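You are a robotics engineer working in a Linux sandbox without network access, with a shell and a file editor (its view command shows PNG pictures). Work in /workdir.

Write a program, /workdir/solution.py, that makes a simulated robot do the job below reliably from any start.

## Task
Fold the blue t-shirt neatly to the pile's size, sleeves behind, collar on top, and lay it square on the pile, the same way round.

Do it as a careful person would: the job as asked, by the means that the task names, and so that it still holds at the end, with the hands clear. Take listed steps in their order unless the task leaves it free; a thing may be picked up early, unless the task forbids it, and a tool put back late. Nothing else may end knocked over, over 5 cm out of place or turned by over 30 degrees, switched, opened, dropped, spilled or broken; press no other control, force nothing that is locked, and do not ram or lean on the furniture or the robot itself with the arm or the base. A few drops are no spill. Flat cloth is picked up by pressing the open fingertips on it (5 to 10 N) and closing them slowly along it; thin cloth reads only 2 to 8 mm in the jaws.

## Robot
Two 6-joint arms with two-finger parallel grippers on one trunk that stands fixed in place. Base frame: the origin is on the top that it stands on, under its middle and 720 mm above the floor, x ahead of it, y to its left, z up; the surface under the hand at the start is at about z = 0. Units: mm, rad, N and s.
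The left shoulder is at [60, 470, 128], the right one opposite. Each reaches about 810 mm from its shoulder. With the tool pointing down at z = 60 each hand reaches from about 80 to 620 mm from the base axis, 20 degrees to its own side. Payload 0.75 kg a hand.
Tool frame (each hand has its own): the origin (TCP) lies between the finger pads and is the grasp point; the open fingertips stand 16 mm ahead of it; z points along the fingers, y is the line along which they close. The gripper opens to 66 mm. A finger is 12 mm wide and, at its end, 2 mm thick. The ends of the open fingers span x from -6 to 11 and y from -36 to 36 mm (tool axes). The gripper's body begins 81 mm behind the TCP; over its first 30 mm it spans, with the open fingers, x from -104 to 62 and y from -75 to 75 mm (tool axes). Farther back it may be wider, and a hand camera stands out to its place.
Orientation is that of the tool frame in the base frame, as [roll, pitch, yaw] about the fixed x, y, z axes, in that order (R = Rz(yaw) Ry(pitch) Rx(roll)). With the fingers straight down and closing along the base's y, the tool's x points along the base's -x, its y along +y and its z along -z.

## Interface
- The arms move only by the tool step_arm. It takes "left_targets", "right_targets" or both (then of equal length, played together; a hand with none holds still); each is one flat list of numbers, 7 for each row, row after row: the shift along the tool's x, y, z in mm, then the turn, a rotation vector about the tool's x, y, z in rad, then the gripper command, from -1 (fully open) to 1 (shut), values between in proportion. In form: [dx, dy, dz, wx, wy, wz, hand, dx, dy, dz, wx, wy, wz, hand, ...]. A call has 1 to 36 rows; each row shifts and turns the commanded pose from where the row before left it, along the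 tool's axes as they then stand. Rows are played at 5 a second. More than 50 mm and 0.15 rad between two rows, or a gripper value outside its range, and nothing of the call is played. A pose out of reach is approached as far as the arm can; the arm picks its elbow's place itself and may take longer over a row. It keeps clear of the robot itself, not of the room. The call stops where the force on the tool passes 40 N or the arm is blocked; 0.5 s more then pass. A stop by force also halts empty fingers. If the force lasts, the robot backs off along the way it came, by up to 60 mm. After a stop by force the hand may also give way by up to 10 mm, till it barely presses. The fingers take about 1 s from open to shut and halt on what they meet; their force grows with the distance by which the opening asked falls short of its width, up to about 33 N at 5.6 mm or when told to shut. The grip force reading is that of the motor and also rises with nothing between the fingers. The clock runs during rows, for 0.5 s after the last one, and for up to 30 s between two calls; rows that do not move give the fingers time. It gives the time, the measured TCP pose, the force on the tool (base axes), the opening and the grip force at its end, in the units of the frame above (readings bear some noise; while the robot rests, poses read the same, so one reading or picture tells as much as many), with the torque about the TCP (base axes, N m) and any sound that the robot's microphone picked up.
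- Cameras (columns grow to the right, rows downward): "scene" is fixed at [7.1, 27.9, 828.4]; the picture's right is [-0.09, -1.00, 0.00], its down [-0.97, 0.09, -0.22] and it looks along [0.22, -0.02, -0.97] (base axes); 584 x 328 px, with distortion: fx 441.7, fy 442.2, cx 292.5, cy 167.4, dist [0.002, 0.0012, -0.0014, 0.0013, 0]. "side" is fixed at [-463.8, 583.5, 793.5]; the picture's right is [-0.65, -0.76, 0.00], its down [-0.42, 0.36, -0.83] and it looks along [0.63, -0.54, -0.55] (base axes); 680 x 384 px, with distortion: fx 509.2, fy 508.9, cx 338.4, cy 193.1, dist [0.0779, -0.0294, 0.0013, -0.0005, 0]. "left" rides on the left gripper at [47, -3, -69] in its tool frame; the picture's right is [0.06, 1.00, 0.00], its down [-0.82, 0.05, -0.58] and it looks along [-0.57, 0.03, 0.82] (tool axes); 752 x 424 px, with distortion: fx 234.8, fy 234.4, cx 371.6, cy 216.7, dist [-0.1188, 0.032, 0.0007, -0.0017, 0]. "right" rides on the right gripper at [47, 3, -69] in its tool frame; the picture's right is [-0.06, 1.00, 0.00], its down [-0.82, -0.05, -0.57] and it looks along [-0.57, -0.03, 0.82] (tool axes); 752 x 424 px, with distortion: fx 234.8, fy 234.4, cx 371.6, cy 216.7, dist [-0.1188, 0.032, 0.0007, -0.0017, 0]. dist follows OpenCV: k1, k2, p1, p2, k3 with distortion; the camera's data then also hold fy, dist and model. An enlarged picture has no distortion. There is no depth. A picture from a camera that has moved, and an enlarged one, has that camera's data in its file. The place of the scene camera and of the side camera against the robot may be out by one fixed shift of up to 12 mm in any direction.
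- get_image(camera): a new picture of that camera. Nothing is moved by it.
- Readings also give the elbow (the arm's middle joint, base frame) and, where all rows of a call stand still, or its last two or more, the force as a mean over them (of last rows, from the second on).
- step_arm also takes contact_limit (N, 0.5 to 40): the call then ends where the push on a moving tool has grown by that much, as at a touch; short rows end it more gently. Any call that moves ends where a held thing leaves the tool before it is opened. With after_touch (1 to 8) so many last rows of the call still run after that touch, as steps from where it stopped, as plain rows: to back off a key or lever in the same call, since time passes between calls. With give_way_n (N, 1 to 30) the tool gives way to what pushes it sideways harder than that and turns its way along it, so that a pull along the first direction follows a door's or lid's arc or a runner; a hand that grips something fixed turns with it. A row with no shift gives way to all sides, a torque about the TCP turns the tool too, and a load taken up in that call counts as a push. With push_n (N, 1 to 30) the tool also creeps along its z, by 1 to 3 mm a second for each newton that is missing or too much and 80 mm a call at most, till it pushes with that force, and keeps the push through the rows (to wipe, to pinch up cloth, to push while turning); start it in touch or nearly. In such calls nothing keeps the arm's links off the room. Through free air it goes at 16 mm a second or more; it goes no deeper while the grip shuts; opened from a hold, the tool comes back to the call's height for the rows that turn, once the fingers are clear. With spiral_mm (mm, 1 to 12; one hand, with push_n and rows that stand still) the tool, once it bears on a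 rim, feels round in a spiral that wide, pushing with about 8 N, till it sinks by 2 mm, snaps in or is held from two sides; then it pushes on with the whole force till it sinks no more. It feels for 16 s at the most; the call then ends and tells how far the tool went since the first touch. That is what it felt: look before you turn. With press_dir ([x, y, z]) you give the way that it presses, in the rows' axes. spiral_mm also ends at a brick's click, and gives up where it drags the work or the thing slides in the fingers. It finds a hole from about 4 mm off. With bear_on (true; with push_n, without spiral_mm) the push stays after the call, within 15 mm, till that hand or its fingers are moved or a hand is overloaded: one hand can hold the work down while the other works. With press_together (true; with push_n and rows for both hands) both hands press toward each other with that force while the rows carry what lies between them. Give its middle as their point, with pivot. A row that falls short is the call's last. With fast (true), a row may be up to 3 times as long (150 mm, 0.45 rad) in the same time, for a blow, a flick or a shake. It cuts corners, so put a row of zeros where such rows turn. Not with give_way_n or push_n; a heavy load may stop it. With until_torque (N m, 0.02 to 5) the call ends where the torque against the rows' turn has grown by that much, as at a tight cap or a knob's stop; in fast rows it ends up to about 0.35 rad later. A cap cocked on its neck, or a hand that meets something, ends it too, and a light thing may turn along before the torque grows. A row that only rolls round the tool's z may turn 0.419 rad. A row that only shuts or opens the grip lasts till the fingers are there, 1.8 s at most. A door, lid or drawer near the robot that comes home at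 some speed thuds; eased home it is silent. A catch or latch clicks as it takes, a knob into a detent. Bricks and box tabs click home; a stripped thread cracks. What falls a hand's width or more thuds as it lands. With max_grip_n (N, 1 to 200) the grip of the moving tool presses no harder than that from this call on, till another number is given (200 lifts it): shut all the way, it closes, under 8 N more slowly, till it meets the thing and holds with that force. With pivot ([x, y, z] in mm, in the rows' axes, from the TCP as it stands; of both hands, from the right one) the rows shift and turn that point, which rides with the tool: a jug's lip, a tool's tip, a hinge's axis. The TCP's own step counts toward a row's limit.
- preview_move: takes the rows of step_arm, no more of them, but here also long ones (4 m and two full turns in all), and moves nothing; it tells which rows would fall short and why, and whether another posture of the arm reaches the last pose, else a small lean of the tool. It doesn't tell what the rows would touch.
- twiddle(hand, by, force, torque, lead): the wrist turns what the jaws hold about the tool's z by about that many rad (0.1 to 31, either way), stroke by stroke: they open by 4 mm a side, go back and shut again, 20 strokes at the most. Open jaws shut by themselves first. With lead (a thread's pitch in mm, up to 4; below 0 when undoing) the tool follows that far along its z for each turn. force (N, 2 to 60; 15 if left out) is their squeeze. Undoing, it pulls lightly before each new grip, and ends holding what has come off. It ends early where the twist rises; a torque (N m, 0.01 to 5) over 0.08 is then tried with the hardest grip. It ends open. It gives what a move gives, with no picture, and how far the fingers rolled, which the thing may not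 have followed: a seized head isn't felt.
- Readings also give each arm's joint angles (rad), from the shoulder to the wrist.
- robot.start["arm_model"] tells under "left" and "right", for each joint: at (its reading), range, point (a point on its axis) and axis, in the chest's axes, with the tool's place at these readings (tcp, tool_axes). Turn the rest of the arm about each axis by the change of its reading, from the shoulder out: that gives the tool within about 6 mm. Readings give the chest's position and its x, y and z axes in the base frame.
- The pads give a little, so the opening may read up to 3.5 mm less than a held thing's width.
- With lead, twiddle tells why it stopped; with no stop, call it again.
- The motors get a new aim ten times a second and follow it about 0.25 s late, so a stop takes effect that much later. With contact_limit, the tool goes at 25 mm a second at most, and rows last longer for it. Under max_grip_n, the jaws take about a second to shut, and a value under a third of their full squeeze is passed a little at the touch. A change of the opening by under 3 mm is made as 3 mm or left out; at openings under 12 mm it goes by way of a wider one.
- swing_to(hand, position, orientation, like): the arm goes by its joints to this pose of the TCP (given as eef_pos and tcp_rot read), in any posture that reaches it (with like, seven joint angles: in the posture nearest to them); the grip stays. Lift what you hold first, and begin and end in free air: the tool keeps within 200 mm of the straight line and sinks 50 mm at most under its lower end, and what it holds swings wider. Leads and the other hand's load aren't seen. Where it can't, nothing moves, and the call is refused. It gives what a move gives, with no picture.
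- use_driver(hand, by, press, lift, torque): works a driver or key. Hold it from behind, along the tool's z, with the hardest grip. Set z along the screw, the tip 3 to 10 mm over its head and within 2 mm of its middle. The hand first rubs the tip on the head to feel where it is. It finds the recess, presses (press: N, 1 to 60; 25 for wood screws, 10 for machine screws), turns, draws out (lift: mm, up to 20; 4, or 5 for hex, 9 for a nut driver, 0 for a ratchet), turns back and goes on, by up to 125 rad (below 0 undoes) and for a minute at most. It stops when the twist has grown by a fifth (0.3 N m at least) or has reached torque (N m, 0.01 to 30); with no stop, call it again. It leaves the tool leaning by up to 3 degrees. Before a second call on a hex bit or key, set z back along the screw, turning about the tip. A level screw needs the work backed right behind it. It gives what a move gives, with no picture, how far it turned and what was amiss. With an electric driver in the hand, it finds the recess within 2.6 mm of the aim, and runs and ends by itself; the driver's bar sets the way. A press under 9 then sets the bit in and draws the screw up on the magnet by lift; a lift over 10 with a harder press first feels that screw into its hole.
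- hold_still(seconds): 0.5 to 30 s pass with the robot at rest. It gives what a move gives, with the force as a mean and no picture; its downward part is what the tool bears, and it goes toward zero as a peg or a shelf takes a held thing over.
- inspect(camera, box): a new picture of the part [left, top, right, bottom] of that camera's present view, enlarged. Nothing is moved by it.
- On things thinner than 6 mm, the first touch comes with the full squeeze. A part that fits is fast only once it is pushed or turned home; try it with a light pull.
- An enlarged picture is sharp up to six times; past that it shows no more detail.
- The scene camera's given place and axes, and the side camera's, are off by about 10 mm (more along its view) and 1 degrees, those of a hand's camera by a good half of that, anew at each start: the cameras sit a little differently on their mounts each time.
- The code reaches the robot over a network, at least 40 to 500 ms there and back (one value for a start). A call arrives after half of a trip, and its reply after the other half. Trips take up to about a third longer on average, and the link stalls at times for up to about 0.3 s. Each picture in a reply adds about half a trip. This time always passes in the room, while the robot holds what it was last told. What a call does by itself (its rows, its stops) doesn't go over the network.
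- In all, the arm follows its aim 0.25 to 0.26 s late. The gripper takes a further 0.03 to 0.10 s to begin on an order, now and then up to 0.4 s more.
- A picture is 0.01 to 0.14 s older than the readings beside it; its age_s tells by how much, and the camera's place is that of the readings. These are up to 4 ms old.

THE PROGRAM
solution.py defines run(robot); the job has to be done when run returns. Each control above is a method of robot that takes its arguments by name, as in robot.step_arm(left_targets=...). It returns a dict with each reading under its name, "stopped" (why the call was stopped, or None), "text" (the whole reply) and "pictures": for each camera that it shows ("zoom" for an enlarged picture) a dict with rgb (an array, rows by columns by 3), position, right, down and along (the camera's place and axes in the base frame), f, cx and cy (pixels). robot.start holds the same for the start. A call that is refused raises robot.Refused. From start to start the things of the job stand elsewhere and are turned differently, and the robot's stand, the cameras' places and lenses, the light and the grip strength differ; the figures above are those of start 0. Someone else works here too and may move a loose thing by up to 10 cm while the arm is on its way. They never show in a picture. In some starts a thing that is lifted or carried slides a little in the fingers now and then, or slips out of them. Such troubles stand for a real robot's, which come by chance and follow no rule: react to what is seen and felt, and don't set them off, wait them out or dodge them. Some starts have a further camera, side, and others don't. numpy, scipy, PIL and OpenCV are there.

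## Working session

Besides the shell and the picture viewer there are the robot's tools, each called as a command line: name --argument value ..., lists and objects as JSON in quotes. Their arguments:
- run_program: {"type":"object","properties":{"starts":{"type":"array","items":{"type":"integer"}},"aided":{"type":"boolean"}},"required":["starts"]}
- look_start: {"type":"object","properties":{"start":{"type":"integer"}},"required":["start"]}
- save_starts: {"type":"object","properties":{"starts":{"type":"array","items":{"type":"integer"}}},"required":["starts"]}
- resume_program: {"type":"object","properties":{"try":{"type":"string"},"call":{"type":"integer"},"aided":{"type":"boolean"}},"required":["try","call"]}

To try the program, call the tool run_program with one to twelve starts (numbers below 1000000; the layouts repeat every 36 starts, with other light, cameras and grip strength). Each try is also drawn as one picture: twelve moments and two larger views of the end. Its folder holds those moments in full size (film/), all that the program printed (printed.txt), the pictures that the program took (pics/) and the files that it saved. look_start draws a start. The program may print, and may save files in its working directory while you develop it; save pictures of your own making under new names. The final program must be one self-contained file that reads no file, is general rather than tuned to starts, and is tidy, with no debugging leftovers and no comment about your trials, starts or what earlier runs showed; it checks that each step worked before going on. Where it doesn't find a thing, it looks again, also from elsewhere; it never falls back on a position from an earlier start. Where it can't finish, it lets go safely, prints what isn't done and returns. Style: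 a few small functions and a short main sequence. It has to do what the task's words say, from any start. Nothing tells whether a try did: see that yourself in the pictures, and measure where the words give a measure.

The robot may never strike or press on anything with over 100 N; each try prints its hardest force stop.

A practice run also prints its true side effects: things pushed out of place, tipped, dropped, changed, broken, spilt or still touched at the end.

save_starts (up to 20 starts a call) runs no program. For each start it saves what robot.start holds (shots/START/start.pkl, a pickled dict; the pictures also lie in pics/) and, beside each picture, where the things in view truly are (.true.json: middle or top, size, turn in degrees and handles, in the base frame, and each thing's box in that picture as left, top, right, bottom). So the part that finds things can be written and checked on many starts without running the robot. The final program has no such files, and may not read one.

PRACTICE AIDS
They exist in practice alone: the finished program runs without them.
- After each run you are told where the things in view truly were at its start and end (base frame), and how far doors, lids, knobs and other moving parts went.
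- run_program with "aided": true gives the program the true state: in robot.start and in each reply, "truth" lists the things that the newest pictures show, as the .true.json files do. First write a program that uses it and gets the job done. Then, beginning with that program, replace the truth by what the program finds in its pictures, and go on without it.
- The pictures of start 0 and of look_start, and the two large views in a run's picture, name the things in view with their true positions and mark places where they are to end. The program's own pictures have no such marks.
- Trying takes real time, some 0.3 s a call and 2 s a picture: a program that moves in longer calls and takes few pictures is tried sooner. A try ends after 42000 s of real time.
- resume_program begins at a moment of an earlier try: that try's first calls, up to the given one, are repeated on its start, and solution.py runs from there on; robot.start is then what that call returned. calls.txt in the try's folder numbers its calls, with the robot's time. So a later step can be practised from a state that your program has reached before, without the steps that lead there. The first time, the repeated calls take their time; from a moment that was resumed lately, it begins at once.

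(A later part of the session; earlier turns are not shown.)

```bash
cd /workdir; sed -n 295,612p dev/core.py
```

```text
        rows = [row for leg in legs for row in self.plan(leg, hands, step)]
        for first in range(0, len(rows), 36):
            batch = rows[first:first + 36]
            targets = {hand + "_targets": [float(x) for row, _ in batch for x in row[hand]] for hand in hands}
            self.readings = self.robot.step_arm(**targets, **options)
            short = max(np.linalg.norm(self.read_pose(hand)[0] - batch[-1][1][hand][0]) for hand in hands) > 55
            if self.readings["stopped"] or short:
                for hand in hands:
                    self.take_measured(hand, self.goal[hand][6])
                raise Trouble(self.readings["stopped"] or "an arm fell short of its goal")
        for hand in hands:
            self.true_up(hand)

    def open_jaws(self, openings):
        """Settle, then open the fingers in a row of their own, which lasts till they are there."""
        self.move({hand: aim() for hand in openings})
        self.readings = self.robot.step_arm(**{hand + "_targets": [0.0] * 6 + [jaw_command(jaws)]
                                               for hand, jaws in openings.items()})
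        for hand, jaws in openings.items():
            self.goal[hand][6] = jaws
            self.true_up(hand)

    def rise(self, hands, z):
        low = [hand for hand in hands if self.goal[hand][2] < z]
        if low:
            self.move({hand: aim(z=z) for hand in low})

    def park(self, hands=HANDS):
        self.rise(hands, 170)
        self.move({hand: aim((215, 370 * SIDE[hand]), 320, -SIDE[hand] * np.pi / 2, (0, -0.22 * SIDE[hand]), OPEN)
                   for hand in hands})

    def let_go(self, hands, away=(0, 0)):
        """Open a little, so that the fingers do not spread the cloth, and draw them out of it."""
        goals = {hand: self.goal[hand] for hand in hands}
        self.open_jaws(dict.fromkeys(hands, 30))
        self.move(dict({hand: aim(goal[:2] + away, goal[2] + 45) for hand, goal in goals.items()}, step=25),
                  {hand: aim(z=max(130, goal[2] + 60)) for hand, goal in goals.items()})

    def put_down(self):
        holding = [hand for hand in HANDS if self.goal[hand][6] == SHUT]
        if holding:
            with suppress(Trouble):
                self.move({hand: aim(z=min(self.goal[hand][2], 90)) for hand in holding}, step=30)
            self.let_go(holding)

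    def press_and_shut(self, hands, force):
        """Press the open fingertips down and shut them, a second time if the squeeze has stayed weak."""
        down = np.mean([self.pose(hand)[1].inv().apply([0, 0, -1]) for hand in hands], 0)
        self.move(dict({hand: aim() for hand in hands}, rows=7), {hand: aim(jaws=SHUT) for hand in hands},
                  push_n=force, press_dir=(down / np.linalg.norm(down)).tolist(), max_grip_n=25)
        for hand in hands:
            self.goal[hand][2] = self.pose(hand)[0][2]
        weak = [hand for hand in hands if self.readings[hand + "_grip_force"] < 15]
        if weak:
            self.move(dict({hand: aim() for hand in weak}, rows=2), max_grip_n=18)

    def pinch(self, goals, what, thickness=1, force=7, farther=3):
        """Pinch up the cloth under the goals. A grip thinner than thickness is spread out again and tried harder."""
        goals = {hand: levelled(hand, goal) for hand, goal in goals.items()}
        for attempt in range(4):
            self.move(dict(goals, rows=3), step=25)
            self.move({hand: aim(goal[:2] + unit(goal[3]) * farther * attempt) for hand, goal in goals.items()},
                      {hand: aim(z=23) for hand in goals}, step=10)
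            self.press_and_shut(goals, force + 2 * attempt)
            goals = {hand: goal for hand, goal in goals.items()
                     if not self.holds(hand) or (self.opening(hand) < thickness and attempt < 2)}
            if not goals:
                return
            self.open_jaws({hand: goal[6] for hand, goal in goals.items()})
        raise Trouble("the fingers got no hold of " + what)

    def carry(self, *legs, step=45):
        """Move, and check that every hand that held the shirt still does."""
        holding = [hand for hand in HANDS if self.goal[hand][6] == SHUT]
        self.move(*legs, step=step)
        if not all(self.holds(hand) for hand in holding):
            raise Trouble("the shirt slipped out of the fingers")


# ---------------------------------------------------------------- seeing

def project(camera, points):
    rays = np.asarray(points, float) - camera["position"]
    depth = np.maximum(rays @ camera["along"], 1e-3)
    x, y = rays @ camera["right"] / depth, rays @ camera["down"] / depth
    k1, k2, p1, p2 = camera["dist"][:4]
    r2 = np.minimum(x * x + y * y, 9)
    gain = 1 + k1 * r2 + k2 * r2 * r2
    return np.stack([camera["f"] * (x * gain + 2 * p1 * x * y + p2 * (r2 + 2 * x * x)) + camera["cx"],
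                     camera["fy"] * (y * gain + p1 * (r2 + 2 * y * y) + 2 * p2 * x * y) + camera["cy"]], -1)


def blue(view):
    """+1 on the shirt and -1 off it, with the table as the measure of grey. Glare goes with what it blends into."""
    r, g, b = np.log(view.rgb + 12).transpose(2, 0, 1)
    b, g, white = b - r, g - r, view.rgb.min(2)
    glare = white > 0.8 * np.percentile(white, 99.9)
    table = (np.abs(b + 0.12) < 0.24) & (np.abs(g - 0.42 * b) < 0.08) & (white > 50) & ~glare
    if table.any():
        b, g = b - np.percentile(b[table], 35), g - np.percentile(g[table], 35)
    shirt = binary_erosion((b > 0.33) & (g > 0.12) & (b > g), iterations=2)
    other = ~binary_fill_holes(binary_dilation(glare | ((b > 0.22) & (g > 0.06) & (b > g))))
    return np.where(cv2.watershed(np.uint8(view.rgb), np.int32(shirt + 2 * other)) == 1, 1, -1)


def blue_or_glare(view):
    return np.where(view.rgb[..., 2] > 0.95 * view.rgb.max(), 1, blue(view))


def pale(view):
    """Up to +1 where it is lighter and greener than round about, like the pile's top, and down to -1."""
    rgb = cv2.blur(view.rgb, (3, 3))
    light = np.log((rgb.min(2) + 20) / (265 - rgb.min(2))) + rgb @ np.float32([-1, 2, -1]) / 50
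    around = np.ones([int(56 * view.camera["f"] / (view.camera["position"][2] - view.z)) | 1] * 2)
    high = cv2.dilate(np.where(view.clear, light, -9), around)
    low = cv2.erode(np.where(view.clear, light, 9), around)
    return np.clip(2 * (2 * light - high - low) / (np.abs(high - low) + 0.5), -1, 1)


def fingertips(pose, opening):
    return pose[0] + pose[1].apply([(6, side * opening / 2, 16) for side in (-1, 1)])


def mount_error(camera, pose, grey, known):
    """How far a hand's camera sits from its given place, judged by where the dark open fingertips stand in grey,
    the sum of its pictures. While that is unclear, the known value remains."""
    tips, found = fingertips(pose, OPEN), []
    for side, tip in zip((-1, 1), project(camera, tips)):
        wedge = np.ones((61, 61), np.float32)
        cv2.fillPoly(wedge, [np.array([(0, 0), (60, 21), (60, 70), (14, 70), (-3, 22)]) * (side, 1) + (30, 20)], 0)
        around = cv2.getRectSubPix(grey, (141, 141), (tip[0], tip[1] + 10))
        _, score, _, at = cv2.minMaxLoc(cv2.matchTemplate(around, wedge, cv2.TM_CCOEFF_NORMED))
        if score < 0.7:
            return known
        found.append(tip + at - 40)
    best = least_squares(lambda shift: (project(camera, tips - pose[1].apply(shift)) - found).ravel(), np.zeros(3))
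    return best.x if np.abs(best.fun).max() < 4 else known


class View:
    """A new picture, read on a level plane: +1 on the colour sought, -1 off it, 0 where it does not tell."""

    def __init__(self, arms, name, colour, z):
        self.name, self.z = name, z
        self.camera = self.picture = arms.robot.get_image(camera=name)["pictures"][name]
        self.rgb = cv2.GaussianBlur(self.picture["rgb"].astype(np.float32), (0, 0), 0.8)
        self.clear = np.ones(self.rgb.shape[:2], np.uint8)
        if name in HANDS:
            self.read_pose = arms.read_pose(name)
            if arms.opening(name) > OPEN - 2:
                arms.greys[name] += self.rgb.mean(2)
                arms.mounts[name] = mount_error(self.picture, self.read_pose, arms.greys[name], arms.mounts[name])
            self.place_camera(arms)
            finger = np.array([(-16, -16), (10, -12), (330, 30), (450, 30), (450, 330), (60, 330), (-18, 25)])
            for side, tip in zip((-1, 1), project(self.camera, fingertips(arms.pose(name), arms.opening(name)))):
                cv2.fillPoly(self.clear, [np.int32(tip + finger * (side, 1))], 0)
        self.evidence = np.float32(colour(self) * self.clear)

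    def place_camera(self, arms):
        """Allow for what is known by now of the joints' offsets and of the camera's mount."""
        position, rotation = displaced(self.name, self.read_pose, arms.offsets[self.name])
        turn = rotation * self.read_pose[1].inv()
        axes = {axis: turn.apply(self.picture[axis]) for axis in ("right", "down", "along")}
        from_tool = turn.apply(self.picture["position"] - self.read_pose[0]) + rotation.apply(arms.mounts[self.name])
        self.camera = dict(self.picture, position=position + from_tool, **axes)

    def __call__(self, xy):
        pixels = project(self.camera, np.concatenate([xy, np.full_like(xy[..., :1], self.z)], -1))
        return cv2.remap(self.evidence, pixels.astype(np.float32), None, cv2.INTER_LINEAR)


def square(half, cell):
    line = np.arange(-int(half / cell), int(half / cell) + 1) * float(cell)
    return np.stack(np.meshgrid(line, line), -1)


def fit(view, outline, frame, spot, size, reach, span, cell=2):
    """Shift frame by up to reach and turn it by up to span till the outline, within size of its
    point spot, suits the view best. Gives that frame and the share of the outline that agrees."""
    grid = square(max(size), cell)
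    inside = np.zeros(grid.shape[:2], np.uint8)
    cv2.fillPoly(inside, [np.int32(((np.array(outline) - spot) / cell + len(grid) // 2) * 16)], 1, shift=4)
    depth = cell * (cv2.distanceTransform(inside, cv2.DIST_L2, 5) - cv2.distanceTransform(1 - inside, cv2.DIST_L2, 5))
    window = np.clip(3 - 3 * np.linalg.norm(grid / size, axis=2), 0, 1)
    weights = np.float32(np.sign(depth) * np.exp(-(np.clip(depth, -99, 99) / 22) ** 2) * window)
    best, search = (frame, -1), square(max(size) + reach, cell) + spot
    for turn in np.linspace(-span, span, 2 * int(span / 0.045) + 1):
        tried = frame.pinned(spot, frame.at(spot), turn)
        scores = cv2.matchTemplate(view(tried.at(search)), weights, cv2.TM_CCORR) / np.abs(weights).sum()
        _, score, _, at = cv2.minMaxLoc(scores)
        if score > best[1]:
            best = tried.pinned(spot, tried.at(spot + (np.array(at) - len(scores) // 2) * cell)), score
    return best


def edge(view, start, way, reach=150):
    """The distance from start along way at which the colour ends."""
    distances = np.arange(0.0, reach)
    band = start + distances[:, None, None] * way + np.arange(-12, 13, 3)[:, None] * left_of(way)
    return distances[np.argmax(np.cumsum(view(band).mean(1)))]


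def home_in(arms, hand, grip, frame):
    """Bring a hand down over a grip, fitting its outline anew on the way; gives the goal for the pinch.
    If the outline is lost, the hand starts again from higher up and searches more widely."""
    first, last = grip.parts[0], grip.parts[-1]
    for highest, first_doubt in ((150, grip.doubt), (240, np.add(grip.doubt, (60, 0.3)))):
        arms.rise([hand], highest)
        for z, part, doubt in ((highest, first, first_doubt), (105, first, (26, 0.15)), (62, last, (22, 0))):
            facing = frame.at(grip.facing) - frame.origin
            arms.move({hand: aim(frame.at(first[0]), z, heading(facing), facing * grip.lean, OPEN)})
            seen, score = fit(View(arms, hand, blue, grip.z), grip.outline, frame, *part, *doubt)
            if score < 0.4:
                break
            frame = seen
        else:
            return aim(frame.at(grip.point), 45, heading(facing), facing * grip.lean, grip.jaws)
    raise Trouble(grip.name + " was not found")


def look_down(arms, hand, point, along, colour, z, height):
    """The view of a point on the level z from a hand that faces along or against the given way."""
    facing = unit(wrap(heading(along), heading(point - ARM_ROOT[hand][:2]), np.pi))
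    arms.rise([hand], z + 75)
    arms.move({hand: aim(point + (32 - 0.21 * height) * facing, max(z + height, arms.goal[hand][2]),
                         heading(facing), (0, 0), OPEN)}, {hand: aim(z=z + height)})
    return View(arms, hand, colour, z)


def middle_across(arms, hand, point, along, height=60):
    """The middle of the folded shirt beside point, its width there and the view."""
    view = look_down(arms, hand, point, along, blue, 8, height)
    left, right = (edge(view, point, side * left_of(along)) for side in (1, -1))
    return point + left_of(along) * (left - right) / 2, left + right, view


def find_end(arms, hand, tip, out):
    """The middle of the folded shirt's end that points along out."""
    for height in (140, 75):
        middle, _, view = middle_across(arms, hand, tip - 35 * out, out, height)
        tip = middle + out * (edge(view, middle - 30 * out, out) - 30)
    return tip


def find_heap(arms):
    """The crumpled shirt's frame, as the first camera that sees it well has it."""
    for name in ("scene", *HANDS):
        view = View(arms, name, blue, 12)
        heap, score = fit(view, HEAP, Frame((100, 0), np.pi / 2), (120, -15), (190, 150), 300, np.pi, 4)
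        if score > 0.5:
            return heap
    raise Trouble("the crumpled shirt was not found")


def fit_pile(view, frame, reach, span):
    return fit(view, PILE, frame, (0, 0), (170, 190), reach, span, 4)


def look_at_pile(arms, hand, pile, distance, outward, sideways, turn, colour=pale, z=RIM_LEVEL):
    """Aim a hand's camera at the pile and give its view."""
    out = unit(heading(pile.origin - ARM_ROOT[hand][:2]))
    yaw = heading(out) + turn * SIDE[hand]
    lean = outward * out + sideways * SIDE[hand] * left_of(out) - 0.19 * unit(yaw)
    tcp = (*pile.origin, RIM_LEVEL) - orientation(lean, yaw).apply((47 - 0.19 * distance, 0, 0.98 * distance - 69))
    arms.move({hand: aim(tcp[:2], tcp[2], yaw, lean, OPEN)})
    return View(arms, hand, colour, z)


def near_and_far(pile):
    return HANDS if pile.origin[1] > 0 else HANDS[::-1]


def rim_equations(view, seen, pile):
    """For each clear bit of the rim: its factors for the arm's offsets and the pile's x, y and turn, and its gap."""
    bits = [(a + (b - a) * share, left_of(unit(heading(b - a)))) for a, b in zip(RIM, RIM[1:])
            for share in np.linspace(0, 1, 2 * int(np.linalg.norm(b - a) / 12) + 1)[1::2]]
    (rim, outward), steps = map(np.array, zip(*bits)), np.arange(-12, 12.1, 0.5)
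    sums = np.cumsum(view(seen.at(rim[:, None, :2] + outward[:, None] * (steps[:, None] - 0.25))), 1)
    found = np.c_[seen.at(rim[:, :2] + outward * steps[sums.argmax(1), None]), [view.z] * len(rim)]
    rim, outward = np.c_[pile.at(rim[:, :2]), rim[:, 2]], outward @ [pile.u, pile.v]
    rays = found - view.camera["position"]
    normals = np.c_[outward, -(rays[:, :2] * outward).sum(1) / rays[:, 2]]
    shifts = [np.cross(axis, found - point) for point, axis in zip(*joints(view.name, *view.read_pose))]
    shifts += [(-1, 0, 0), (0, -1, 0), np.cross(rim - (*pile.origin, 0), (0, 0, 1)), rim - found]
    clear = (sums.max(1) - np.maximum(sums[:, -1], 0) > 6) & (normals[:, 2] > 0)
    return np.transpose([(normals * shift).sum(1) for shift in shifts])[clear]


def adjust(arms, pile, fits):
    """Alter the joints' offsets and the pile's place so that the fits of all views agree, outliers apart."""
    rows = []
    for view, seen in fits:
        own = rim_equations(view, seen, pile)
        rows.append(np.c_[own[:, :8] * (view.name == "left"), own[:, :8] * (view.name == "right"), own[:, 8:]])
    factors, gaps = np.vstack(rows)[:, :-1], np.vstack(rows)[:, -1]
    stiffness = np.diag((4 / np.r_[USUAL_OFFSETS, USUAL_OFFSETS, 100, 100, 1]) ** 2)
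    pull, weights = stiffness @ np.r_[arms.offsets["left"], arms.offsets["right"], 0, 0, 0], 1
    for _ in range(10):
        change = np.linalg.solve(factors.T * weights @ factors + stiffness, factors.T * weights @ gaps - pull)
        weights = 1 / (1 + ((gaps - factors @ change) / 2.5) ** 2)
    arms.offsets = {"left": arms.offsets["left"] + change[:8], "right": arms.offsets["right"] + change[8:16]}
    return Frame(pile.origin + change[16:18], pile.angle + change[18])


def reconcile(arms, views, pile):
    """The pile's place by all views, which also settle which end is the collar."""
    pile = max(pile, Frame(pile.origin, pile.angle + np.pi),
               key=lambda frame: sum(fit_pile(view, frame, 90, 0.25)[1] for view in views))
    for doubt in ((90, 0.25), (30, 0.1), (8, 0)):
        fits = [(view, *fit_pile(view, pile, *doubt)) for view in views]
        pile = adjust(arms, pile, [(view, seen) for view, seen, score in fits if score > 0.2])
        for view in views:
            view.place_camera(arms)
    return pile


def survey(arms, pile):
```

```bash
cd /workdir; cat dev/x57.py; cat dev/hm.py; cat dev/uv.py
```

```text
LAY=((117, 221, 1), (108, 204, 1), (80, 176, 1), (-20, 81, 0.6), (-77, 37, 0), (-94, 26, 0))
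VARIANTS=[(0,0),(0,15),(-6,0),(6,0)]
def lay_on_pile(arms, fold, width, pile, way):
    _tell('before',pile,('scene',))
    holds, high = take_strip(arms, fold, width, way, *near_and_far(pile)), PILE_TOP + FOLDED_LENGTH + 14
    seen=pile
    pile = against_swing(pile, holds, high, way)
    first, last, turn = fold.at((0, 110 if pile.v[0] > 0 else 0)), pile.at((0, 118)), wrap(pile.angle - fold.angle)
    arms.carry(astride(fold, holds, 10, 82, step=25),
               *[astride(Frame(first + (last - first) * share, fold.angle + turn * share), holds, 0, high, share)
                 for share in np.linspace(0, 1, 5)], step=30)
    end=(0,-FOLDED_LENGTH/2)
    for i,(pull,shift) in enumerate(VARIANTS):
        H={hand:(u+np.sign(u)*pull,lean) for hand,(u,lean) in holds.items()}
        P=pile.pinned(end,pile.at(end),-shift/229)
        if i: arms.carry(*[astride(P,H,v,PILE_TOP+z,l) for v,z,l in LAY[-2::-1]],astride(P,H,118,high,1),step=30)
        _tell('hang%d'%i,seen,('scene',)+(('left','right') if i in(0,2) else ()))
        for v, z, lifted in LAY:
            arms.true_up_together()
            arms.carry(astride(P, H, v, PILE_TOP + z, lifted, rows=3), step=25)
        _tell('laid%d'%i,seen,('left','right','side','scene'))
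    arms.let_go(HANDS, away=-pile.v * 15)
LAYPICS=False
from off import *
import re
R=[]
for run in '035 036 039 040 041 042 045 047 052 057 058 059'.split():
  for d in sorted(glob.glob(f'/workdir/runs/{run}_*')):
    k=d.split('start')[-1]; T=open(d+'/log.txt').read(); L=pickle.load(open(d+'/log.pkl','rb'))
    def tr(tag):
        m=re.findall(r'TRUTH %s (\[\[.*?\]\]) top ([\d.]+) corners (.*)'%tag,T); return (np.array(eval(m[0][0])),np.array(eval(m[0][2]))) if m else None
    f,e=tr('fold'),tr('laid0') or tr('end')
    if not(f and e): continue
    F=Frame(*[x[1:] for x in L if x[0]=='pile'][-1]); hs=near_and_far(F); A=F.v[0]>0
    g=[x[1] for x in L if x[0].endswith('press_and_shut') and 'take_strip' in x[0]]; hp=[x[1] for x in L if x[0].endswith('press_and_shut') and 'take_strip' not in x[0]]
    s=1 if A else -1; i,j=(1,0) if A else (0,1); hem=f[1][np.argsort(f[1][:,1])[:2],0]*s
    R.append(dict(run=run,k=k,L=int(k)%36,A=A,held0=s*f[0][i,0],heldv=f[0][i,1],heldz=f[0][i,2],free0=-s*f[0][j,0],edgeH=hem.max(),edgeF=-hem.min(),held1=s*e[0][i,0],free1=-s*e[0][j,0],gH=g[-1][hs[int(not A)]+'_gripper_width'],gF=g[-1][hs[int(A)]+'_gripper_width'],hemgrip=hp[-2]['left_gripper_width']))
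pickle.dump(R,open('/tmp/hm.pkl','wb')); K=list(R[0]); print(len(R)); print(' '.join(k.rjust(6) for k in K))
for r in sorted(R,key=lambda r:-max(r['held1'],r['free1']))[:26]: print(' '.join(('%6.1f'%r[k] if k[0] in 'g' or k=='hemgrip' else '%6d'%float(r[k])) for k in K))
for A in(1,0):
    X=np.array([[float(r[k]) for k in K[4:]] for r in R if r['A']==A]); print('A' if A else 'B',len(X),K[4:]); print(np.percentile(X,[10,50,90],axis=0)); print('corr with held1',np.corrcoef(X.T)[6].round(2).tolist())
# uv.py RUN : results of a pure unaided run, from the last overhead picture, in the pile frame seen just before
from off import *
import json, re, os
from PIL import Image
import functools
@functools.lru_cache(None)
def fingers(d,end):
    g=sum(cv2.imread(p).mean(2).astype(np.float32) for p in glob.glob(d+'/*_'+end)); clear=np.ones(g.shape,np.uint8)
    finger=np.array([(-16,-16),(10,-12),(330,30),(450,30),(450,330),(60,330),(-18,25)])
    for side,tip in zip((-1,1),(np.array((290.,180)),np.array((460.,180)))):
        wedge=np.ones((61,61),np.float32); cv2.fillPoly(wedge,[np.array([(0,0),(60,21),(60,70),(14,70),(-3,22)])*(side,1)+(30,20)],0)
        at=cv2.minMaxLoc(cv2.matchTemplate(cv2.getRectSubPix(g,(181,181),(tip[0],tip[1]+10)),wedge,cv2.TM_CCOEFF_NORMED))[3]
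        cv2.fillPoly(clear,[np.int32(tip+at-60+finger*(side,1))],0)
    return clear
class PV(View):
    def __init__(s, path, colour, z):
        cam=json.load(open(path[:-4]+'.json')); cam={k:(np.array(v,float) if isinstance(v,list) else v) for k,v in cam.items()}
        cam['rgb']=np.array(Image.open(path).convert('RGB')); s.camera=s.picture=cam; s.z=z; s.name='x'
        s.rgb=cv2.GaussianBlur(cam['rgb'].astype(np.float32),(0,0),.8); s.clear=np.ones(s.rgb.shape[:2],np.uint8)
        s.clear=fingers(os.path.dirname(path),path.split('_')[-1])
        s.evidence=np.float32(colour(s)*s.clear)
def result(d):
    P=sorted(glob.glob(d+'/pics/*.png')); last=P[-1]; hand=last.split('_')[-1][:-4]
    same=[p for p in P if p.endswith(hand+'.png')]; J=lambda p: json.load(open(p[:-4]+'.json'))
    n=int(os.path.basename(last)[:3])
    before=[p for p in same if int(os.path.basename(p)[:3])<n-8 and np.linalg.norm(np.subtract(J(p)['position'],J(last)['position']))<25]
    A=PV(before[-1],pale,RIM_LEVEL); c=A.camera; mid=true_pile(int(d.split('start')[-1])).origin
    F,score=fit_pile(A,true_pile(int(d.split('start')[-1])),70,.3); F,score=fit(A,PILE,F,(0,0),(170,190),10,.1,2)
    V=PV(last,blue,55)
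    return A,V,F,score
if __name__=='__main__':
    ims=[];lab=[]
    for run in sys.argv[1].split(','):
      for d in sorted(glob.glob(f'/workdir/runs/{run}_*'),key=lambda d:int(d.split('start')[-1])):
        k=d.split('start')[-1]
        if len(sys.argv)>2 and k not in sys.argv[2].split(','): continue
        try: A,V,F,score=result(d)
        except Exception as e: print(k,'no result',repr(e)); continue
        E=np.array([[edge(V,F.at((0,v)),s*F.u) for s in(-1,1)] for v in(-85,-40,0,40,60,78)])
        ends=[max(edge(V,F.at((u,0)),s*F.v) for u in(-55,0,55)) for s in(-1,1)]
        print(run,k.rjust(3),'AB'[int(F.v[0]<0)],'fit %.2f'%score,'widths',E.sum(1).astype(int),'extent',E.max(0).astype(int),int(E.max(0).sum()),'ends',np.int32(ends),int(sum(ends)),open(d+'/printed.txt').read().strip())
        im=rect(V.camera,F,55,160,.8); cv2.rectangle(im,(200-118,200-143),(200+118,200+143),(0,0,255),1); ims.append(im); lab.append(k)
    sheet(ims,4,'/workdir/view/a.png',lab,1)
```

```bash
cd /workdir/dev; python3 uv.py 053,054,056 2>&1 | tail -40; python3 cs.py 053,054,056 2>&1 | tail -40; python3 hm.py
```

```text
053 480 A fit 0.67 widths [182 186 195 200 198 194] extent [106  95] 201 ends [120 107] 227 
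053 481 A fit 0.47 widths [161 167 176 183 179 172] extent [90 93] 183 ends [117  99] 216 
053 482 A fit 0.62 widths [176 180 187 190 192 190] extent [99 94] 193 ends [121 108] 229 
053 483 A fit 0.47 widths [170 179 181 187 188 185] extent [100  89] 189 ends [113 111] 224 
053 484 A fit 0.51 widths [165 195 201 205 190 187] extent [103 108] 211 ends [115 105] 220 
053 485 A fit 0.67 widths [181 190 194 195 196 199] extent [ 93 106] 199 ends [122 108] 230 
053 486 B fit 0.68 widths [181 190 205 200 201 202] extent [100 108] 208 ends [121 108] 229 
053 487 A fit 0.68 widths [175 177 185 190 190 190] extent [101  91] 192 ends [120 114] 234 
053 488 B fit 0.72 widths [175 183 197 211 215 210] extent [101 114] 215 ends [129 113] 242 
053 489 A fit 0.73 widths [177 180 182 183 184 183] extent [91 97] 188 ends [125 109] 234 
053 490 A fit 0.70 widths [186 186 191 194 193 189] extent [ 94 101] 195 ends [119 114] 233 
053 491 A fit 0.69 widths [174 178 185 187 184 181] extent [102  85] 187 ends [118 104] 222 
054 492 A fit 0.69 widths [178 176 184 187 182 177] extent [93 95] 188 ends [115 114] 229 
054 493 A fit 0.68 widths [162 174 180 184 181 178] extent [101  84] 185 ends [115 105] 220 
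054 494 B fit 0.72 widths [185 197 202 204 204 192] extent [ 94 117] 211 ends [127 107] 234 
054 495 B fit 0.69 widths [178 177 176 174 174 173] extent [93 89] 182 ends [122 111] 233 
054 496 B fit 0.71 widths [175 188 195 208 204 193] extent [100 108] 208 ends [126 107] 233 
054 497 B fit 0.60 widths [159 168 175 186 177 184] extent [ 89 102] 191 ends [104 112] 216 
054 498 B fit 0.74 widths [162 178 192 195 196 192] extent [ 89 107] 196 ends [121 109] 230 
054 499 B fit 0.69 widths [172 178 189 187 186 183] extent [ 86 103] 189 ends [120 114] 234 
054 500 B fit 0.68 widths [166 173 191 203 204 186] extent [ 95 109] 204 ends [115 108] 223 
054 501 B fit 0.72 widths [176 185 188 205 210 202] extent [100 110] 210 ends [126 115] 241 
054 502 A fit 0.63 widths [175 186 195 207 209 207] extent [112  97] 209 ends [121 107] 228 
054 503 A fit 0.70 widths [167 178 188 200 201 199] extent [ 96 105] 201 ends [114 109] 223 
056 504 A fit 0.68 widths [174 180 194 200 199 197] extent [102  98] 200 ends [118 109] 227 
056 505 A fit 0.70 widths [164 174 181 185 178 174] extent [97 89] 186 ends [118 103] 221 
056 506 A fit 0.71 widths [177 181 185 191 191 190] extent [ 93 101] 194 ends [119 109] 228 
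056 507 A fit 0.72 widths [170 179 184 192 195 195] extent [102  93] 195 ends [116 110] 226 
056 508 B fit 0.74 widths [182 185 186 188 186 184] extent [94 95] 189 ends [120 110] 230 
056 509 B fit 0.62 widths [171 179 184 195 195 192] extent [105  92] 197 ends [111 117] 228 
056 510 A fit 0.72 widths [181 189 192 198 196 192] extent [100  99] 199 ends [125 104] 229 
056 511 A fit 0.67 widths [166 171 186 179 174 169] extent [92 95] 187 ends [118 107] 225 
056 512 A fit 0.66 widths [180 184 194 204 208 206] extent [106 103] 209 ends [124 117] 241 
056 513 B fit 0.73 widths [176 182 187 197 198 192] extent [ 85 113] 198 ends [118 110] 228 
056 514 B fit 0.65 widths [167 167 180 179 178 176] extent [95 91] 186 ends [116 112] 228 
056 515 B fit 0.68 widths [171 187 199 186 180 178] extent [ 86 113] 199 ends [123 107] 230 
144
   run      k      L      A  held0  heldv  heldz  free0  edgeH  edgeF  held1  free1     gH     gF hemgrip
    59    527     23      1     69   -194      2     22     98     72    130     41    6.5    6.8    4.4
    40    315     27      0     49   -185      2     30    102     89    129     18    4.3    6.2    3.4
    45    365      5      0     59   -205      3     11    105     77    125     73    5.5    5.5    4.0
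    41    329      5      0     86   -173      1     34     99     92    106     62    5.8    6.1    3.5
    47    413     17      1     63   -192      2     18    100     86     97     22    6.8    7.2    4.8
    36    243     27      0     67   -187      3      6    109     64     92     29    4.7    6.1    3.2
    45    378     18      0     59   -196     13     10    100     79     85     51    4.8    5.5    3.9
    36    238     22      1     67   -192      2     18     97     72     84     40    6.4    7.5    4.1
    35    185      5      0     38   -178      2     33    103     81     82     38    5.9    6.1    3.2
    47    401      5      0     49   -199      2     10    105     70     79     55    6.0    5.8    3.4
    58    275     23      1     79   -186      2     39    100     65     77     68    6.7    7.4    4.1
    35    173     29      0     68   -167     11     31     89     95     75     20    5.4    5.8    3.5
    52    437      5      0     46   -198      2     16    104     75     75     53    6.5    6.1    3.8
    41    331      7      1     65   -194      2     22     93     74     74     34    6.7    7.0    4.4
    57    500     32      0     49   -191      2     49     83     98     67     71    6.5    5.3    4.7
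    58    413     17      1     80   -181      1     20     97     89     71     42    6.3    7.1    4.0
    35    147      3      1     92   -177      2     20     98     87     70     37    6.6    7.0    3.9
    57    509      5      0     59   -196      2     19     94     79     70     48    6.0    7.0    3.6
    39    257      5      0     44   -189      2     31     96     78     38     69    5.8    6.6    3.6
    52    473      5      0     49   -199      2     21    104     71     69     43    5.3    5.9    3.6
    59    520     16      1     48   -192      6     23    100     92     69     44    6.3    6.3    4.1
    52    435      3      1     54   -190      2     15     98     85     68     44    5.6    5.6    3.8
    40    306     18      0     57   -177      2     21    101     60     67     46    5.8    5.8    3.5
    40    318     30      0     58   -184      2     49     88     92     67     32    5.4    5.1    4.1
    41    335     11      0     57   -183      2     20     94     81     67     45    6.5    6.5    3.7
    40    294      6      1     48   -197      3     28     89     76     38     66    5.8    5.8    3.8
A 50 ['held0', 'heldv', 'heldz', 'free0', 'edgeH', 'edgeF', 'held1', 'free1', 'gH', 'gF', 'hemgrip']
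[[  44.  -197.     1.    13.9   91.    72.    22.7   22.9    5.9    5.8    3.7]
 [  55.  -192.     2.    20.    97.5   84.    40.5   41.     6.5    6.7    4. ]
 [  75.4 -181.     3.    28.1  103.    91.    71.3   55.     7.     7.2    4.7]]
corr with held1 [0.49, 0.17, 0.01, -0.04, 0.01, -0.07, 1.0, -0.06, -0.1, 0.12, 0.08]
B 94 ['held0', 'heldv', 'heldz', 'free0', 'edgeH', 'edgeF', 'held1', 'free1', 'gH', 'gF', 'hemgrip']
[[  25.  -199.     2.    10.    81.6   65.6   22.6   18.     5.3    5.5    3.1]
 [  43.  -191.     2.    30.    98.5   79.5   43.    33.5    6.     6.1    3.5]
 [  62.4 -178.3    3.    49.   105.    96.    69.7   54.4    6.6    6.9    4.2]]
corr with held1 [0.5, 0.03, 0.19, -0.28, 0.38, -0.17, 1.0, 0.29, -0.27, -0.18, 0.09]
```

```bash
cd /workdir/dev; cat cs.py; cat tn.py; cat r57.py; cat mkx.py; ls
```

```text
# cs.py RUNS : collar centring in the strip and in the packet (from pictures), by layout
from uv import *
import pk
from multiprocessing import Pool
def strip_collar(d):
    # second look at the collar end: right-hand picture, lowest camera, between the reversal and the left looks
    P=sorted(glob.glob(d+'/pics/*_right.png')); J=lambda p: json.load(open(p[:-4]+'.json'))
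    c=[l.split() for l in open(d+'/calls.txt')]
    best=None
    for p in P:
        n=int(os.path.basename(p)[:3]); j=J(p)
        if n<90 or not 130<j['position'][2]<175 or j['along'][2]>-0.7: continue
        best=p
    V=PV(best,blue,8); cam=V.camera
    a=unit(heading(-cam['down'][:2])); a=-a
    # the hand faces along +-strip; try both
    tcp=cam['position'][:2]+47*a
    res=[]
    for ang in (heading(a),heading(a)+np.pi):
        F,s=fit(V,SHIRT,Frame((0,0),ang).pinned((0,35),tcp-17*a),COLLAR[0],(75,30),60,0.25); res.append((s,F))
    s,F=max(res,key=lambda r:r[0])
    E=np.array([[edge(V,F.at((0,v)),q*F.u) for q in(-1,1)] for v in(45,60)]).mean(0)
    return E[::-1],s   # as seen with the collar up: left, right
def one(d):
    run,k=d.split('/')[-1].split('_start')
    try:
        if os.path.exists(d+'/log.pkl'):
            E,ends,F=pk.packet(run,k); V=pk.packet.V
        else:
            A,V,F,_=result(d); E=np.array([[edge(V,F.at((0,v)),s*F.u) for s in(-1,1)] for v in(-85,-40,0,40,60,78)])
        C,sc=fit(V,SHIRT,Frame(F.at((0,116)),F.angle+np.pi),COLLAR[0],(75,30),50,0.15); cu=F.inside(C.origin)[0]
        S,ss=strip_collar(d)
        top=E[4:].mean(0)
        return int(F.v[0]<0),int(k)%36,run,int(k),*S,ss,top[0]+cu,top[1]-cu,sc,cu,*E[0],np.degrees(wrap(C.angle-F.angle-np.pi))
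    except Exception as e: print(d,repr(e))
if __name__=='__main__':
    R=sorted(filter(None,Pool(2).map(one,[d for r in sys.argv[1:] for d in glob.glob(f'/workdir/runs/{r}_*')])))
    pickle.dump(R,open('/tmp/cs.pkl','wb'))
    for r in R: print('AB'[r[0]],'L%2d %s %d strip %3d %3d (%.2f) packet %3d %3d (%.2f) collar at %3d fold %3d %3d turn %3d'%r[1:],'| off strip %3d packet %3d'%((r[4]-r[5])/2,(r[7]-r[8])/2))
from off import *
import re
C=pickle.load(open('/tmp/all.pkl','rb')); R=[]
for (run,k),c in C.items():
    if len(sys.argv)>1 and run not in sys.argv[1:]: continue
    d=f'/workdir/runs/{run}_start{k}'; T=open(d+'/log.txt').read()
    B=re.findall(r'\d+ fold_sides wall.*\n\s+l cmd \[(.*?)\] off \[(.*?)\].*? F \[(.*?)\].*\n\s+r cmd \[(.*?)\] off \[(.*?)\].*? F \[(.*?)\]',T)
    B=np.array([[np.array(x.replace(',',' ').split(),float) for x in b] for b in B]); v=np.r_[unit(1.47 if c['b'] else 2.1),0]
    gap=(B[:,4]-B[:,1])@v; F=(B[:,5]-B[:,2])@v/2; m=c['m']
    R.append((c['b'],run,k,gap,F,m[:3,1,1].mean()-m[:3,4,1].mean(),m[:3,4,1].mean(),m[:3,1,1].mean(),m[:2,0,1].mean(),m[2,2,1],c['w'],c['E'].sum(1)))
for r in sorted(R,key=lambda r:(r[0],r[5])):
    print('AB'[r[0]],r[1],r[2].rjust(3),'L%2d'%(int(r[2])%36),'len %3d neck %3d hem %3d farhem %3d farcuff %3d'%r[5:10],'gap',r[3].round().astype(int),'%4.1f'%r[3].mean(),'F %4.1f'%r[4].mean(),'waist %d'%(r[10][4]-(r[10][1]+r[10][3])/2),'ws',int(r[11].max()))
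from off import *
import re
def lays(run,k):
    d=f'/workdir/runs/{run}_start{k}'; T=open(d+'/log.txt').read(); P=pics(run,k)
    return T,P
if __name__=='__main__':
  for d in sorted(glob.glob(f'/workdir/runs/{sys.argv[1]}_*')):
    k=d.split('start')[-1]; T,P=lays(sys.argv[1],k); print(k,'L%d'%(int(k)%36),re.findall(r'HOLDS (.*)',T)[0].replace('np.float64',''))
    for tag,own,top,c in re.findall(r'TRUTH (laid\d|hang\d|end) (\[\[.*?\]\]) top ([\d.]+) corners (.*)',T):
        own,c=np.array(eval(own)),np.array(eval(c))
        if tag[0]=='h': print('   ',tag,'neck',own[4],end='   '); continue
        hi=c[np.argsort(c[:,1])[2:]]; lo=c[np.argsort(c[:,1])[:2]]
        print('   ',tag,'neck',own[4],'hem',own[:2,0],'cuffs',own[2:4,0],'top',top,'collar end',np.sort(hi[:,0]),np.ptp(hi[:,0]),'fold end',np.sort(lo[:,0]),'v',int(lo[:,1].mean()),int(hi[:,1].mean()))
import sys
open('/workdir/solution.py','w').write(''.join(open(f).read() for f in('core.py','spy.py','real.py',*sys.argv[1:]))+'_VAR={}\n')
all.py
av.py
b1.py
b2.py
b3.py
b4.py
b5.py
bu.py
c1.py
c2.py
c3.py
c4.py
c5.py
cf.py
cm.py
cmp.py
core.py
core_v1.py
core_v10.py
core_v11.py
core_v12.py
core_v13.py
core_v14.py
core_v15.py
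core_v16.py
core_v17.py
core_v18.py
core_v19.py
core_v2.py
core_v20.py
core_v21.py
core_v22.py
core_v3.py
core_v4.py
core_v5.py
core_v6.py
core_v7.py
core_v8.py
core_v9.py
cs.py
cv1.py
dry.sh
e10.py
e11.py
e12.py
e2.py
e3.py
e4.py
e5.py
e6.py
e7.py
e8.py
e9.py
el.py
endv.py
er.py
ex.py
exa.py
exb.py
f1.py
fake.py
first.py
fl.py
fr.py
fr2.py
g1.py
g2.py
g3.py
g4.py
g5.py
geo.py
gh.py
ghost.py
grips.py
gs.py
gv.py
gw.py
h1.py
h2.py
hf.py
hf2.py
hf3.py
hg.py
hm.py
hp.py
hv.py
j1.py
k1.py
k10.py
k2.py
k3.py
k4.py
k5.py
k6.py
k7.py
k8.py
k9.py
kc.py
kin.py
lay.py
ld.py
le.py
leans.py
lg.py
lib0.py
lib1.py
ls.py
ls2.py
lv.py
lv43.py
lw.py
ly.py
m1.py
m2.py
m57.py
m58.py
mk.py
mkx.py
mo.py
mo2.py
mo3.py
mo4.py
mo5.py
mo6.py
mounts.pkl
mp.py
mv.py
nk.py
nl.py
o1.py
o2.py
o3.py
of.py
off.py
oldblue.py
p1.py
p13.py
p14.py
p15.py
p16.py
p17.py
p18.py
p19.py
p20.py
pk.py
pm.py
probe.py
probe2.py
pt.py
pv.py
q1.py
q10.py
q11.py
q2.py
q3.py
q4.py
q5.py
q6.py
q7.py
q8.py
q9.py
r.sh
r1.py
r57.py
r58.py
r59.py
real.py
ref.pkl
rg.py
rg2.py
rg3.py
rg4.py
rs.py
rs2.py
see.py
seg.py
sf.py
sh.py
sheet.py
show.py
shv.py
shv2.py
sl.py
sp.py
spy.py
stv.py
sv.py
sw.py
sw2.py
sw3.py
sw4.py
sw5.py
sw6.py
sw7.py
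sz.py
t1.py
t2.py
t3.py
t4.py
t5.py
tb.py
th.py
tn.py
tops.py
tp.py
tv.py
tz.py
us.py
uv.py
v57.py
v58.py
wr.py
wv.py
x43.py
x44.py
x57.py
x58.py
x59.py
yw.py
```

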